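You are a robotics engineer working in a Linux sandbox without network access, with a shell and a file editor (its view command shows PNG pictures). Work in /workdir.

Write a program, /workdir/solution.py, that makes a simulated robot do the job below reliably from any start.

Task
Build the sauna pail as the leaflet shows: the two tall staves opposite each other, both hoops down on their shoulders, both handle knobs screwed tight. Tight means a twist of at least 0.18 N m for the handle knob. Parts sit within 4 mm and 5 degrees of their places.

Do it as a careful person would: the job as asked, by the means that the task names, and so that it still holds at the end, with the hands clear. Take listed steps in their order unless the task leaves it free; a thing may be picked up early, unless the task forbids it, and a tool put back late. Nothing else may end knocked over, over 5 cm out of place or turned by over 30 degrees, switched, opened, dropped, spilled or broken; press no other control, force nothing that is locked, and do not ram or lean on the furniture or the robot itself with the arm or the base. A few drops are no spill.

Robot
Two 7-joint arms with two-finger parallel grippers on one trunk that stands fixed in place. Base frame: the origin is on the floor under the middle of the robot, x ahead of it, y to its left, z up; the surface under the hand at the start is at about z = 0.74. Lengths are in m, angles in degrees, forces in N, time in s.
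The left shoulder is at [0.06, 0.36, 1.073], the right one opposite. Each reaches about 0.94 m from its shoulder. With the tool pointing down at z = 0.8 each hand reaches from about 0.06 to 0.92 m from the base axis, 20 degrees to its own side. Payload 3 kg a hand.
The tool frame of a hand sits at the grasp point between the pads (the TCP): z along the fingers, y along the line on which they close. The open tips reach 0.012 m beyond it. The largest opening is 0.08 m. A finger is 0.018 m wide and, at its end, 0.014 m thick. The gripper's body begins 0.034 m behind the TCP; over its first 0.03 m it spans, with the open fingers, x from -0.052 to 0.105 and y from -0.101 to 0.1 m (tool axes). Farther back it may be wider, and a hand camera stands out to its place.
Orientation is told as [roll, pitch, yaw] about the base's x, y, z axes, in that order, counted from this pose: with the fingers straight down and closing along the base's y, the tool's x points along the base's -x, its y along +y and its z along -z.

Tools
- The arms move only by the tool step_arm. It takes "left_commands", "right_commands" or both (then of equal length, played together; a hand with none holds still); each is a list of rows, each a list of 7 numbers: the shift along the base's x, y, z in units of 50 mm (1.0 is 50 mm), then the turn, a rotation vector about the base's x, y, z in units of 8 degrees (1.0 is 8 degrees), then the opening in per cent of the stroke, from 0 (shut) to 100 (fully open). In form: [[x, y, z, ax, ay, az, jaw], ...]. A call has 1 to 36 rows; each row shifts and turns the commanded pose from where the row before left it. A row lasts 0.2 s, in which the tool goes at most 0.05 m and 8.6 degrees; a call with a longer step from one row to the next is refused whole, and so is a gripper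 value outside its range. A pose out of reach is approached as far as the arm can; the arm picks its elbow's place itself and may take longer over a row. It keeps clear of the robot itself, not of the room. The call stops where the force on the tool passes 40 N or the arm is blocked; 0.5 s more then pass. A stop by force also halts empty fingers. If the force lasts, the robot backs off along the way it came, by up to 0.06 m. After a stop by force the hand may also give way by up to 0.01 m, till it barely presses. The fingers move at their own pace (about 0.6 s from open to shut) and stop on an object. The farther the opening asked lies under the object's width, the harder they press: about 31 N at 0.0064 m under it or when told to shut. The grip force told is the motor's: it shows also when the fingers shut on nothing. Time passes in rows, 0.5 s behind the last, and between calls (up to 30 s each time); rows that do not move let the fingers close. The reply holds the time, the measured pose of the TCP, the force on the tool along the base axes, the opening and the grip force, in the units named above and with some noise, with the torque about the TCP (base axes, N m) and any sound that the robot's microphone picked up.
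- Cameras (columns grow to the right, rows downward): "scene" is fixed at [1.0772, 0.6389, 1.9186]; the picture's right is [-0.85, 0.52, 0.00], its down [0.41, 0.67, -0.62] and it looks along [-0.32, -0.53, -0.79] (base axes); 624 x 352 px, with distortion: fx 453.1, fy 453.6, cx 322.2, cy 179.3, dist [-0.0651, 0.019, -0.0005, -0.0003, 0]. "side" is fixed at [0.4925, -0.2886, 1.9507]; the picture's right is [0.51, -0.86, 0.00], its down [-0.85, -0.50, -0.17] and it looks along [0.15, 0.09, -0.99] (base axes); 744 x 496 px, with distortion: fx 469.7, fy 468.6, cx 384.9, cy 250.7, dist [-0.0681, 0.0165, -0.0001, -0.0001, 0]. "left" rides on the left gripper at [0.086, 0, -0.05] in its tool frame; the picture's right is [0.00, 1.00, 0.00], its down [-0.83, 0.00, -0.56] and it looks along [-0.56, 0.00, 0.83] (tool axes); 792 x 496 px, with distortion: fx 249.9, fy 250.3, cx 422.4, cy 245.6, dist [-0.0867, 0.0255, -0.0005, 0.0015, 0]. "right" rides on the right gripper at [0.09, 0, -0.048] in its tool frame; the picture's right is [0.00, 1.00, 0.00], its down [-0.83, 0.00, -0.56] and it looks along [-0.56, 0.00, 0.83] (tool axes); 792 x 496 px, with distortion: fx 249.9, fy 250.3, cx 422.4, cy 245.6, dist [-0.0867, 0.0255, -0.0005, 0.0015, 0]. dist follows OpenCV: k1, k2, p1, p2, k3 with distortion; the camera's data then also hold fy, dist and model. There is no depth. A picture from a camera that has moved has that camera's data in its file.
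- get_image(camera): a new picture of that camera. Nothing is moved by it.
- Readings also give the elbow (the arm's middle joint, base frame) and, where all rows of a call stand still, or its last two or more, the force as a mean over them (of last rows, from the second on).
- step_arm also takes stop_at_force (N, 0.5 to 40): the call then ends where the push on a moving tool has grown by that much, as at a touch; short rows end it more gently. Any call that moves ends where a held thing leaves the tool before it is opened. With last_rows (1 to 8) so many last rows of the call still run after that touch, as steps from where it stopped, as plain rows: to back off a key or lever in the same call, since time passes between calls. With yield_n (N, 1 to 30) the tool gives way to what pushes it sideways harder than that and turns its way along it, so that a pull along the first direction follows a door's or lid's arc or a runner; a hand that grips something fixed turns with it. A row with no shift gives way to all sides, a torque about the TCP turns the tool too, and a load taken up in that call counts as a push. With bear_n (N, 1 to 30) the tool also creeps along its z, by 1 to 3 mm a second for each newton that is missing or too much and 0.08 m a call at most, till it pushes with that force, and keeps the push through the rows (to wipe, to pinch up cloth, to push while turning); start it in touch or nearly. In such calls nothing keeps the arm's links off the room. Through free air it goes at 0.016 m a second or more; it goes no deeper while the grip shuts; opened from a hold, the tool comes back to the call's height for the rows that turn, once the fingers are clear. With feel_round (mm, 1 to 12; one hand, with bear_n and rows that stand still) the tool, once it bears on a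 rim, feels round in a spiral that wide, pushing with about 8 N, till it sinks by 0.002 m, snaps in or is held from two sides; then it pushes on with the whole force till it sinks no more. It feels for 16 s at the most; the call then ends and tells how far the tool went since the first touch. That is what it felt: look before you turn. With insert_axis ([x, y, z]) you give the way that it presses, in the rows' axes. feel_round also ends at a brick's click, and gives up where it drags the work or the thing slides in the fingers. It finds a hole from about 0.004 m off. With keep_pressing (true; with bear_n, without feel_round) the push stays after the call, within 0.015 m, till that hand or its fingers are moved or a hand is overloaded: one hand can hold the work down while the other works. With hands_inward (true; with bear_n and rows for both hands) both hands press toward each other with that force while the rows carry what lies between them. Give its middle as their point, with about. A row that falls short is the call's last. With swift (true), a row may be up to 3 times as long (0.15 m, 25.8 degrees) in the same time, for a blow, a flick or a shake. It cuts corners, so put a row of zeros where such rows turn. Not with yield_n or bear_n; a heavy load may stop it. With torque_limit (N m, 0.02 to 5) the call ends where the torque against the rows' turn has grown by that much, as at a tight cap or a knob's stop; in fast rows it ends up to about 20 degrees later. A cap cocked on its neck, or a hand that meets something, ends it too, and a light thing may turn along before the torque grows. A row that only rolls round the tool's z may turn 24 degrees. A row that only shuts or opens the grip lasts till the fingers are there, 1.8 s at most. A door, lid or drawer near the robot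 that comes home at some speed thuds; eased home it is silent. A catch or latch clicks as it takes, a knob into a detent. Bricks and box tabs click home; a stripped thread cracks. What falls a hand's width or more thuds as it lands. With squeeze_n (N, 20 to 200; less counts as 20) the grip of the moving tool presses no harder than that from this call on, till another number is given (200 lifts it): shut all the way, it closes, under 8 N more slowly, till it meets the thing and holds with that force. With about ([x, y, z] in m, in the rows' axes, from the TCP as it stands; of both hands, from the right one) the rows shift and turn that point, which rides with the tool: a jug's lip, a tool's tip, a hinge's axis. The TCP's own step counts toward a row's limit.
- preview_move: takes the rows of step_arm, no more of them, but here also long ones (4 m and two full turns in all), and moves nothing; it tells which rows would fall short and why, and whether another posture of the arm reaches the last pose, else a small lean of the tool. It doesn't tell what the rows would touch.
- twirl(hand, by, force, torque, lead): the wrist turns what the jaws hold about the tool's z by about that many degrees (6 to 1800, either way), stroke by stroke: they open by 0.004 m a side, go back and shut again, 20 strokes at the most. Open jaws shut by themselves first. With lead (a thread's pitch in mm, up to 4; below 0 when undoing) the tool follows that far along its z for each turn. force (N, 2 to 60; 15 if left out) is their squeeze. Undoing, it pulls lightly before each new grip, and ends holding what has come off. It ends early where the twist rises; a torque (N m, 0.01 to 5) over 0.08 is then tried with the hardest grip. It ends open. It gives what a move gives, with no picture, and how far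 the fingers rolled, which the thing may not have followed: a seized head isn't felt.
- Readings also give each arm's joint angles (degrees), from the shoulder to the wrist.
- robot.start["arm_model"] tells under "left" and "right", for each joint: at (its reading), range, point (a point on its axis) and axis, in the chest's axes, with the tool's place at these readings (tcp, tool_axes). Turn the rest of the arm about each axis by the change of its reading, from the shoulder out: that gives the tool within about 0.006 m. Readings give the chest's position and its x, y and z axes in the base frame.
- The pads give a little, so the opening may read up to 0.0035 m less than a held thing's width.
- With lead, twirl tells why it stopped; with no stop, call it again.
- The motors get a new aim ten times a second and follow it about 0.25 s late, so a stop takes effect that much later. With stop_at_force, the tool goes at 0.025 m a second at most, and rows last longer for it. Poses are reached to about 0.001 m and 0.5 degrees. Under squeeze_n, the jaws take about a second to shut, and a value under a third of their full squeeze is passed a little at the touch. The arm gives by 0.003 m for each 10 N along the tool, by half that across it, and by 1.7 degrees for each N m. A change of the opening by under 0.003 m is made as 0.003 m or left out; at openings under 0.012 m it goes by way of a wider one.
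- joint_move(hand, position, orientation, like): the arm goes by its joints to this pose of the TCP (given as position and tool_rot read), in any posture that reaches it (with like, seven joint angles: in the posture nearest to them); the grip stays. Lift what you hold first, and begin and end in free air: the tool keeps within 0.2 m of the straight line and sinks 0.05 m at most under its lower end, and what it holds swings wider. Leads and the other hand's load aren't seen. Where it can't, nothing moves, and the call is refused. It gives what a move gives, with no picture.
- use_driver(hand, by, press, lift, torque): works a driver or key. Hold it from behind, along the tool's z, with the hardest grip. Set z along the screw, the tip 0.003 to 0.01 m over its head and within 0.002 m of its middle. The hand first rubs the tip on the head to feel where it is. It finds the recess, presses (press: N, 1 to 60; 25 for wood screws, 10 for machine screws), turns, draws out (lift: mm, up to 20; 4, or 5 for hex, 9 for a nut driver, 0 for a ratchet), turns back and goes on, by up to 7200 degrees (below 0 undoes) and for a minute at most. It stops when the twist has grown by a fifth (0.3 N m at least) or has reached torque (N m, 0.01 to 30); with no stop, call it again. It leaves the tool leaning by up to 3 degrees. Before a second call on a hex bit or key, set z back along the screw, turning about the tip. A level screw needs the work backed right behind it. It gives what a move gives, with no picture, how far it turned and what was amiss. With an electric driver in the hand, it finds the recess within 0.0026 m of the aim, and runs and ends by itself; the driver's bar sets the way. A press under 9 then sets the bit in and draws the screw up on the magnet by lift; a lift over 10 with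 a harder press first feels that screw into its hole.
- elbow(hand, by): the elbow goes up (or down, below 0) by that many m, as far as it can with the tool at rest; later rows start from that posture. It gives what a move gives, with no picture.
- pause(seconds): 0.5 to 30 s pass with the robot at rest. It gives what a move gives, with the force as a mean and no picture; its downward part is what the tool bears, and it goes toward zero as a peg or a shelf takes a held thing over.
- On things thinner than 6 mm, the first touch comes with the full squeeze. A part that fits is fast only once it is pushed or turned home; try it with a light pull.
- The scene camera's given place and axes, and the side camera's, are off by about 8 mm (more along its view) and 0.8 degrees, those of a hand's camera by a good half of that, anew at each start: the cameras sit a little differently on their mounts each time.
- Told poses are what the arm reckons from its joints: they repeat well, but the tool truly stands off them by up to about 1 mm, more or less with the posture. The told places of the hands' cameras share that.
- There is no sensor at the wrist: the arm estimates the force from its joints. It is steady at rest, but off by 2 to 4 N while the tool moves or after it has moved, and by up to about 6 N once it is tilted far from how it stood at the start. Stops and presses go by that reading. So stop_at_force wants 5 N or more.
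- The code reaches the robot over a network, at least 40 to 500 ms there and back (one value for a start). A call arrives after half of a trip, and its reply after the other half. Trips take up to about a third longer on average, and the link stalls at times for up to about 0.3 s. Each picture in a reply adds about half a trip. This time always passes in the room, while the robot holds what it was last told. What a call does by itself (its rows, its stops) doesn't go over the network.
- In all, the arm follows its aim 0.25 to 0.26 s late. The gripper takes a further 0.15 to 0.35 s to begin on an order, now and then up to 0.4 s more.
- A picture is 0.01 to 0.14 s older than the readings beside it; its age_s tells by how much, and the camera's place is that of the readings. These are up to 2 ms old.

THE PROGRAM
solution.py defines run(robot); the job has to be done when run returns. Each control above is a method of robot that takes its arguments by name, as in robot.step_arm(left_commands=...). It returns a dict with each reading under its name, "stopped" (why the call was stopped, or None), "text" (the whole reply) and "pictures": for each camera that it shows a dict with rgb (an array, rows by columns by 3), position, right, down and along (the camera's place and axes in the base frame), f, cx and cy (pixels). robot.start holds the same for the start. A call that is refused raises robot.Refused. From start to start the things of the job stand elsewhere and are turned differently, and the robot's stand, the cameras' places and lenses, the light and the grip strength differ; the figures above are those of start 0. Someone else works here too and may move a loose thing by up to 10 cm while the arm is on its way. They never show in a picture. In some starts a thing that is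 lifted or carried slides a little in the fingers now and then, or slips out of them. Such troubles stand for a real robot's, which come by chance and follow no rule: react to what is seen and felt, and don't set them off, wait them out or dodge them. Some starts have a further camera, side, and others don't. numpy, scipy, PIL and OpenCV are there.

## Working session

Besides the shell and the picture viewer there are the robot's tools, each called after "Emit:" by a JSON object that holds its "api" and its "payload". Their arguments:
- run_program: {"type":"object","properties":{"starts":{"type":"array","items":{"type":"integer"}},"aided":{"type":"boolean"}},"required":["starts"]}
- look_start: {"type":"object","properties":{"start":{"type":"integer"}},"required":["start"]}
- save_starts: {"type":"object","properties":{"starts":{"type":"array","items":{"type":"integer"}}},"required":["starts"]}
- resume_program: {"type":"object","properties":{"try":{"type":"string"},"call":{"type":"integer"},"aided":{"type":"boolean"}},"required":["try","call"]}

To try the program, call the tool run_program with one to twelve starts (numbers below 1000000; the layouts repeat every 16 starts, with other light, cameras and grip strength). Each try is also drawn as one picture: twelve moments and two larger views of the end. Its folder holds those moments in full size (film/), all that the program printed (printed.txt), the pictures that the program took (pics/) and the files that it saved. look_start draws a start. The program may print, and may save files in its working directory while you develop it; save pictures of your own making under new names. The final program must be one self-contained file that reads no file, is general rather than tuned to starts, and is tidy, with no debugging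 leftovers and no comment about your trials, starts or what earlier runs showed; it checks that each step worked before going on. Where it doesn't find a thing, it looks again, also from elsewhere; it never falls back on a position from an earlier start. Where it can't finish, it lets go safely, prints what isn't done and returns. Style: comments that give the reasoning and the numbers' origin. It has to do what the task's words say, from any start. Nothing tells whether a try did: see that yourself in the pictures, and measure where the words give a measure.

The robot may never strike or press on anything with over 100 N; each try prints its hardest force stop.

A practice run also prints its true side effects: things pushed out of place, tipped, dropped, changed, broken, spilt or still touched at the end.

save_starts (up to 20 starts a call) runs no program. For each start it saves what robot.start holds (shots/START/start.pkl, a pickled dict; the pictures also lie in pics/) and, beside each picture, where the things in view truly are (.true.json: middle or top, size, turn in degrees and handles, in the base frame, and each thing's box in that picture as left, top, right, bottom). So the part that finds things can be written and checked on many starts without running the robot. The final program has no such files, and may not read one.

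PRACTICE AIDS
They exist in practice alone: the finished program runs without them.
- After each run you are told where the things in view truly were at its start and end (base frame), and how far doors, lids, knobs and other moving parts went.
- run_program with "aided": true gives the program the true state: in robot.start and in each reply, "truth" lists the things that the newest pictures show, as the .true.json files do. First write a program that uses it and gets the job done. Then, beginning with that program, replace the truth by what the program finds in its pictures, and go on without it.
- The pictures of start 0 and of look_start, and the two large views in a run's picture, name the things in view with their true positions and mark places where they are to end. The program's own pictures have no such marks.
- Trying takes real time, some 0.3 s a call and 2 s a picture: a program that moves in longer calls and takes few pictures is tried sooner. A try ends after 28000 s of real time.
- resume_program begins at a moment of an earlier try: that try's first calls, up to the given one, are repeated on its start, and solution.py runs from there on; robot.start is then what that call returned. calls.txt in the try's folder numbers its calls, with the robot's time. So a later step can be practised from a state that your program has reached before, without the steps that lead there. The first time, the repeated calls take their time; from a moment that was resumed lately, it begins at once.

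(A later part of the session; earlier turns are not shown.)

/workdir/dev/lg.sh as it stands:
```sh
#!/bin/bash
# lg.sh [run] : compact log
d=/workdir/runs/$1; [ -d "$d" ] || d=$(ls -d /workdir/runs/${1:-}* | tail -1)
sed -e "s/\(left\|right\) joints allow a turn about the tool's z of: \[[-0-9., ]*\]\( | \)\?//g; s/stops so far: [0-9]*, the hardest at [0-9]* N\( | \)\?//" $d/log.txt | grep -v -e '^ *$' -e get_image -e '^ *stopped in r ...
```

```bash
cd /workdir; grep -h -e 'knob touch' -e 'knob depth' -e 'knob seen' runs/02[0-9]_*/log.txt | cut -c1-100 | paste - - - - | cut -c1-250; grep -h -e stroke -e 'knob twist' runs/029_*/log.txt | grep '>' | awk '{printf "%s ", $NF; if ($2=="knob") print ""}'
```

```text
  > knob touch [0.1 6.4 0.1] [-0.1  0.1 -0. ]	  > knob touch [ 0.4  0.3 -3. ] [ 0.3 -0.3 -0. ]	  > knob depth 3.0	  > knob seen 0.89 [ 0.9 -0.3  0.5] [-0.  0. 57.]
  > knob seen 0.91 [ 0.7 -0.1  0.4] [ 0.   0.  51.8]	  > knob seen 0.93 [ 0.7 -0.1  0.3] [  0.    0.  -12.3]	  > knob seen 0.93 [1.5 0.4 0.7] [ 0.  -0.  35.5]	  > knob seen 0.92 [ 1.3 -0.6  1.2] [ 0.  -0.   9.3]
  > knob seen 0.94 [ 0.2 -1.   0.7] [ 0.  -0.  -0.1]	  > knob seen 0.93 [ 0.3 -0.8  0.9] [ 0.   0.  -1.5]	  > knob seen 0.91 [ 0.3 -0.8  0.9] [ 0.   0.  -2.7]	  > knob seen 0.94 [ 0.2 -0.9  0.9] [ 0.   0.  -3.1]
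  > knob seen 0.91 [ 0.2 -0.7  1. ] [ 0.  -0.  -4.1]	  > knob seen 0.94 [ 0.3 -0.7  1.1] [ 0.  -0.  -5.1]	  > knob seen 0.9 [ 0.2 -0.7  1. ] [ 0.  -0.  -5.9]	  > knob seen 0.92 [ 0.2 -0.8  1. ] [ 0.   0.  -6.3]
  > knob seen 0.92 [ 1.3 -0.6  1.2] [ 0.  -0.   9.3]	  > knob seen 0.94 [ 0.4 -0.8  0.9] [-0.  -0.   2.2]	  > knob seen 0.94 [ 0.1 -1.   0.6] [ 0.  -0.  59.3]	  > knob seen 0.91 [ 0.3 -0.7  0.9] [ 0.  -0.  58.5]
  > knob seen 0.94 [ 0.3 -0.7  0.9] [ 0.  -0.  -1.7]	  > knob seen 0.94 [ 0.2 -0.7  0.9] [ 0. -0. -0.]	  > knob seen 0.93 [ 0.  -0.8  0.8] [ 0.  -0.  -1.6]	  > knob seen 0.91 [ 0.2 -0.7  0.9] [ 0.   0.  57.8]
  > knob seen 0.94 [-0.  -0.8  0.8] [ 0.  -0.  -1.4]	  > knob touch [0.2 8.  0.9] [ 0.1  0.2 -0.1]	  > knob touch [-0.   2.1 -2. ] [-0.1  0.1  0.4]	  > knob depth 2.8
  > knob seen 0.82 [-0.7 -0.9  0.7] [ 0.  -0.  -4.2]	  > knob touch [-6.   2.9  1.2] [ 0.4 -0.1 -0.1]	  > knob touch [-0.1  0.1 -1.7] [-0.2 -0.1  0.2]	  > knob depth 3.2
  > knob seen 0.78 [-0.9 -0.5 -1.8] [ 0.  -0.  21.9]	  > knob touch [-3.   5.6  0.8] [ 0.3  0.5 -0.2]	  > knob touch [-2.9 -0.2 -2.2] [0.1 0.1 0.3]	  > knob depth 3.1
  > knob seen 0.95 [-0.6 -0.   0.7] [-0.   0.   3.3]	  > knob touch [0.6 6.1 0.7] [-0.2 -0.3  0.1]	  > knob touch [-0.2 -0.2 -2.2] [-0.1 -0.1  0.1]	  > knob depth 3.0
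  > knob seen 0.93 [-1.1 -1.   1. ] [ 0.  -0.   5.7]	  > knob touch [5.4 1.6 0.2] [ 0.3  0.3 -0. ]	  > knob touch [ 0.2 -2.8 -2.6] [0.1 0.3 0. ]	  > knob depth 2.9
  > knob seen 0.91 [ 0.1  0.2 -0.2] [-0.  -0.  -0.9]	  > knob touch [0.8 6.1 0.7] [-0.2 -0.2 -0.1]	  > knob touch [ 1.   0.4 -2.2] [-0.1 -0.1 -0.1]	  > knob depth 3.0
  > knob seen 0.91 [-0.8 -1.3  0.3] [ 0.  -0.   1.5]	  > knob touch [5.9 4.3 0.7] [0.2 0.7 0.1]	  > knob touch [1.8 1.5 0.7] [ 0.4 -0.   0.1]	  > knob depth 0.1
  > knob seen 0.86 [-1.  -0.3  0.8] [-0.  -0.  46.8]	  > knob touch [-5.5 -2.9 -0. ] [ 0.6 -0.2 -0. ]	  > knob touch [-0.6 -0.4 -3. ] [ 0.  -0.1 -0. ]	  > knob depth 3.1
  > knob seen 0.94 [-0.3  0.5 -0.4] [0.  0.  2.4]			
0.29 0.29 
0.2 0.19 0.22 0.26 0.26 
0.07 0.14 0.15 0.28 0.28 
0.12 0.11 0.21 0.21 0.29 0.29 
0.01 0.13 0.2 0.31 0.31 
0.29 0.29000000000000004 
0.17 0.22 0.3 0.30000000000000004 
0.18 0.21 0.12 -0.02 0.2 0.16 0.2 0.18 0.25 0.25 
```

```bash
cd /workdir; for k in 2 3 9; do dev/lg.sh 029_start$k | tail -14 | grep -v arrived | cut -c1-200; echo; done; dev/lg.sh 029_start0 | grep -n -B3 -A8 bear_n | head -24 | cut -c1-200
```

```text
 > track rack ok 0.93 n=252 moved [0.2 -0.7 0.1] [-0.1 -0.1 0.] -> rack [626.4 81.1 741.1] yaw 177.8 tilt 0.0
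#59 t=160.4 right rows=9 p=[0.597, 0.1628, 0.8785] r=[-0.2, -14.3, 87.8] F=[-1.9, -0.6, 1.1] w=0.0357 g=0.1
#60 t=161.9 right rows=2 p=[0.5968, 0.163, 0.879] r=[-0.2, -14.3, 87.8] F=[-2.0, -0.4, 2.0] w=0.0122 g=32.4
#61 t=163.7 right rows=33 p=[0.5966, 0.1625, 0.9279] r=[-0.2, -14.3, 87.8] F=[-2.1, 1.6, 0.1] w=0.0 g=24.9 stop=row 5: the held thing left the tool
 > TROUBLE the short stave has slipped out
#62 t=165.3 pause right rows=0 {'seconds': 1} p=[0.5965, 0.1627, 0.9279] r=[-0.2, -14.3, 87.8] F=[-2.2, 1.6, 0.2] w=0.0 g=25.6
#63 t=166.8 right rows=2 p=[0.5965, 0.1627, 0.928] r=[-0.2, -14.3, 87.8] F=[-2.1, 1.6, 0.2] w=0.0361 g=0.0
 > STATE 63 dropped
#64 t=170.4 right rows=15 p=[0.5979, 0.1627, 1.0395] r=[-0.2, 0.1, 0.1] F=[-1.4, -1.7, 1.0] w=0.0361 g=0.1
#66 t=174.3 right rows=15 p=[0.5971, 0.1639, 1.0394] r=[0.0, 0.1, 89.7] F=[-1.3, 0.0, 0.4] w=0.0361 g=0.0
 > EXC KeyError('stave dropped') recover:1395 < attempt:1406 < build:1414
 > STATE 67 end

 > track rack ok 0.96 n=117 moved [-0.5 -0.6 -0.2] [-0.2 0. 0.1] -> rack [599.1 94.1 740.7] yaw 176.5 tilt 0.1
#105 t=282.3 right rows=9 p=[0.575, 0.2216, 0.8777] r=[0.0, -30.2, 86.1] F=[3.6, -1.0, 2.5] w=0.0356 g=0.0
#106 t=283.7 right rows=2 p=[0.575, 0.2216, 0.8776] r=[0.0, -30.1, 86.1] F=[3.6, -0.9, 2.4] w=0.0116 g=31.7
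#107 t=289.2 right rows=36 p=[0.5745, 0.2213, 0.9491] r=[-0.1, -30.2, 86.1] F=[2.7, -1.2, 0.0] w=0.0 g=25.2 stop=row 7: the held thing left the tool
 > TROUBLE the short stave has slipped out
#108 t=290.8 pause right rows=0 {'seconds': 1} p=[0.5747, 0.2211, 0.9486] r=[0.0, -30.2, 86.1] F=[2.8, -1.2, 0.1] w=0.0 g=25.3
#109 t=292.2 right rows=2 p=[0.5748, 0.2211, 0.9486] r=[0.0, -30.2, 86.1] F=[2.9, -1.2, 0.1] w=0.0359 g=0.0
 > STATE 109 dropped
#110 t=295.8 right rows=15 p=[0.5425, 0.1896, 1.0398] r=[-0.1, 0.1, -0.2] F=[0.1, -1.3, 0.5] w=0.0359 g=0.1
#112 t=299.6 right rows=15 p=[0.5429, 0.1885, 1.0399] r=[-0.1, -0.1, 90.3] F=[1.5, -0.9, -1.0] w=0.0359 g=0.2
 > EXC KeyError('stave dropped') recover:1395 < attempt:1406 < build:1414
 > STATE 113 end

 > track rack ok 0.86 n=284 moved [-0.2 0.1 0.1] [-0. 0.1 0.] -> rack [604.2 109.8 740.6] yaw 178.6 tilt 0.0
#60 t=158.9 right rows=9 p=[0.6341, 0.0818, 0.8789] r=[0.2, -14.1, 88.8] F=[2.0, -0.4, 1.3] w=0.0358 g=0.0
#61 t=160.3 right rows=2 p=[0.6342, 0.0818, 0.8789] r=[0.1, -14.1, 88.8] F=[2.3, -0.3, 1.4] w=0.0122 g=36.1
#62 t=161.8 right rows=30 p=[0.634, 0.0808, 0.9314] r=[0.2, -14.1, 88.8] F=[0.2, -1.1, 1.1] w=0.0 g=28.0 stop=row 5: the held thing left the tool
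 > TROUBLE the short stave has slipped out
#63 t=163.4 pause right rows=0 {'seconds': 1} p=[0.6343, 0.0808, 0.9315] r=[0.2, -14.1, 88.8] F=[0.0, -0.9, 0.7] w=0.0 g=27.8
#64 t=164.8 right rows=2 p=[0.6343, 0.0808, 0.9315] r=[0.2, -14.1, 88.8] F=[0.0, -0.9, 0.7] w=0.0358 g=0.0
 > STATE 64 dropped
#65 t=168.5 right rows=15 p=[0.6346, 0.0811, 1.0391] r=[-0.1, 0.0, -0.1] F=[-0.2, -2.1, 0.4] w=0.0358 g=0.0
#67 t=172.3 right rows=15 p=[0.6343, 0.0806, 1.0407] r=[-0.1, 0.2, 90.2] F=[-0.2, -0.1, 2.7] w=0.0358 g=0.1
 > EXC KeyError('stave dropped') recover:1395 < attempt:1406 < build:1414
 > STATE 68 end

28- > arrived [-0.8 0.1 -0.2] [0. 0.2 -0.1] posture (0, 0, (0.609), ([0.33, -0.29, 1.24])) elbow [0.34 -0.31 1.23]
29- > track pail ok 1.00 n=303 moved [0. 0.1 -0.] [-0. -0. -0.] -> pail [740.1 -178.7 740.2] yaw 3.5 tilt 0.0
30-#21 t=59.1 right rows=8 touch p=[0.7305, -0.1815, 0.7796] r=[0.0, 0.0, 14.9] F=[1.3, 1.5, 5.4] w=0.0599 g=0.1
31:#22 t=60.2 right rows=4 {'bear_n': 10} p=[0.7293, -0.1813, 0.7798] r=[0.0, 0.0, 15.0] F=[-0.8, 0.2, 5.0] w=0.0599 g=0.0 stop=row 3: the force on the tool passed its limit at 40 N (the readings are 
32-#23 t=63.1 right rows=11 p=[0.7299, -0.1817, 0.8795] r=[0.0, -0.1, 15.0] F=[2.5, 0.4, -0.7] w=0.0599 g=0.0
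33- > track pail ok 1.00 n=360 moved [8.8 1.9 0.1] [-0. 0. 0.] -> pail [739.9 -178.6 740.2] yaw 3.6 tilt 0.0
34- > STATE 24 choose_handle 
35- > PICK right tall stave [647.7 178.7 767.2] yaw 174.6 tilt 0.1 [-90. -30. 0.] [-0. 0. 0.186] slot 6
36-#25 t=68.1 right rows=13 p=[0.6475, 0.1787, 1.0205] r=[0.1, -30.0, 84.5] F=[0.7, 0.1, 1.4] w=0.0361 g=0.1
37-#26 t=69.3 elbow right rows=0 {'by': 0.01760659419877464} p=[0.647, 0.1789, 1.0207] r=[0.2, -30.1, 84.4] F=[1.6, -0.9, 0.6] w=0.0361 g=0.1
38- > arrived [-0.1 0.9 -0.5] [-0.2 -0.2 0.2] posture (-62, 0, (0.652), ([0.26, -0.2 , 1.27])) elbow [0.29 -0.23 1.27]
39- > track rack ok 0.95 n=199 moved [-0.5 0. -0.1] [-0.1 0. -0.1] -> rack [607.8 102.6 740.2] yaw 174.5 tilt 0.1
--
445- > arrived [-0.7 2.7 -0.2] [0.1 -0. 0.1] posture (-200, 1, (0.558), ([0.23, -0.32, 1.35])) elbow [0.24 -0.37 1.35]
446- > follow knob ok 0.93 n=28 in hand [-0.3 -1.3 0.4] [0. -0.1 -0.]
447-#264 t=682.6 right rows=8 touch p=[0.6766, -0.2284, 1.0016] r=[0.3, -0.1, -146.6] F=[0.2, 0.0, -0.3] w=0.0294 g=30.9 stop=row 8: TOUCH
448:#265 t=684.0 right rows=4 {'bear_n': 6} p=[0.6763, -0.2283, 1.0015] r=[0.4, 0.1, -146.6] F=[0.8, -0.4, 5.5] w=0.0294 g=31.0
449- > knob touch [0.2 8. 0.9] [0.1 0.2 -0.1]
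450-#266 t=685.1 right rows=3 p=[0.6765, -0.2284, 1.0036] r=[0.3, -0.1, -146.6] F=[0.0, -1.1, -0.6] w=0.0294 g=31.1
451- > follow knob ok 0.89 n=29 in hand [-0. -1.3 0.2] [0.1 -0. 0.]
452-#268 t=687.6 right rows=9 touch p=[0.6732, -0.2229, 0.9987] r=[0.3, -0.1, -146.1] F=[0.5, -2.0, 0.4] w=0.0294 g=31.3 stop=row 9: TOUCH
453:#269 t=689.0 right rows=4 {'bear_n': 6} p=[0.6735, -0.2231, 0.9987] r=[0.2, 0.0, -146.1] F=[0.3, -2.6, 6.0] w=0.0294 g=30.5
454- > knob touch [-0. 2.1 -2.] [-0.1 0.1 0.4]
455- > knob depth 2.8
```

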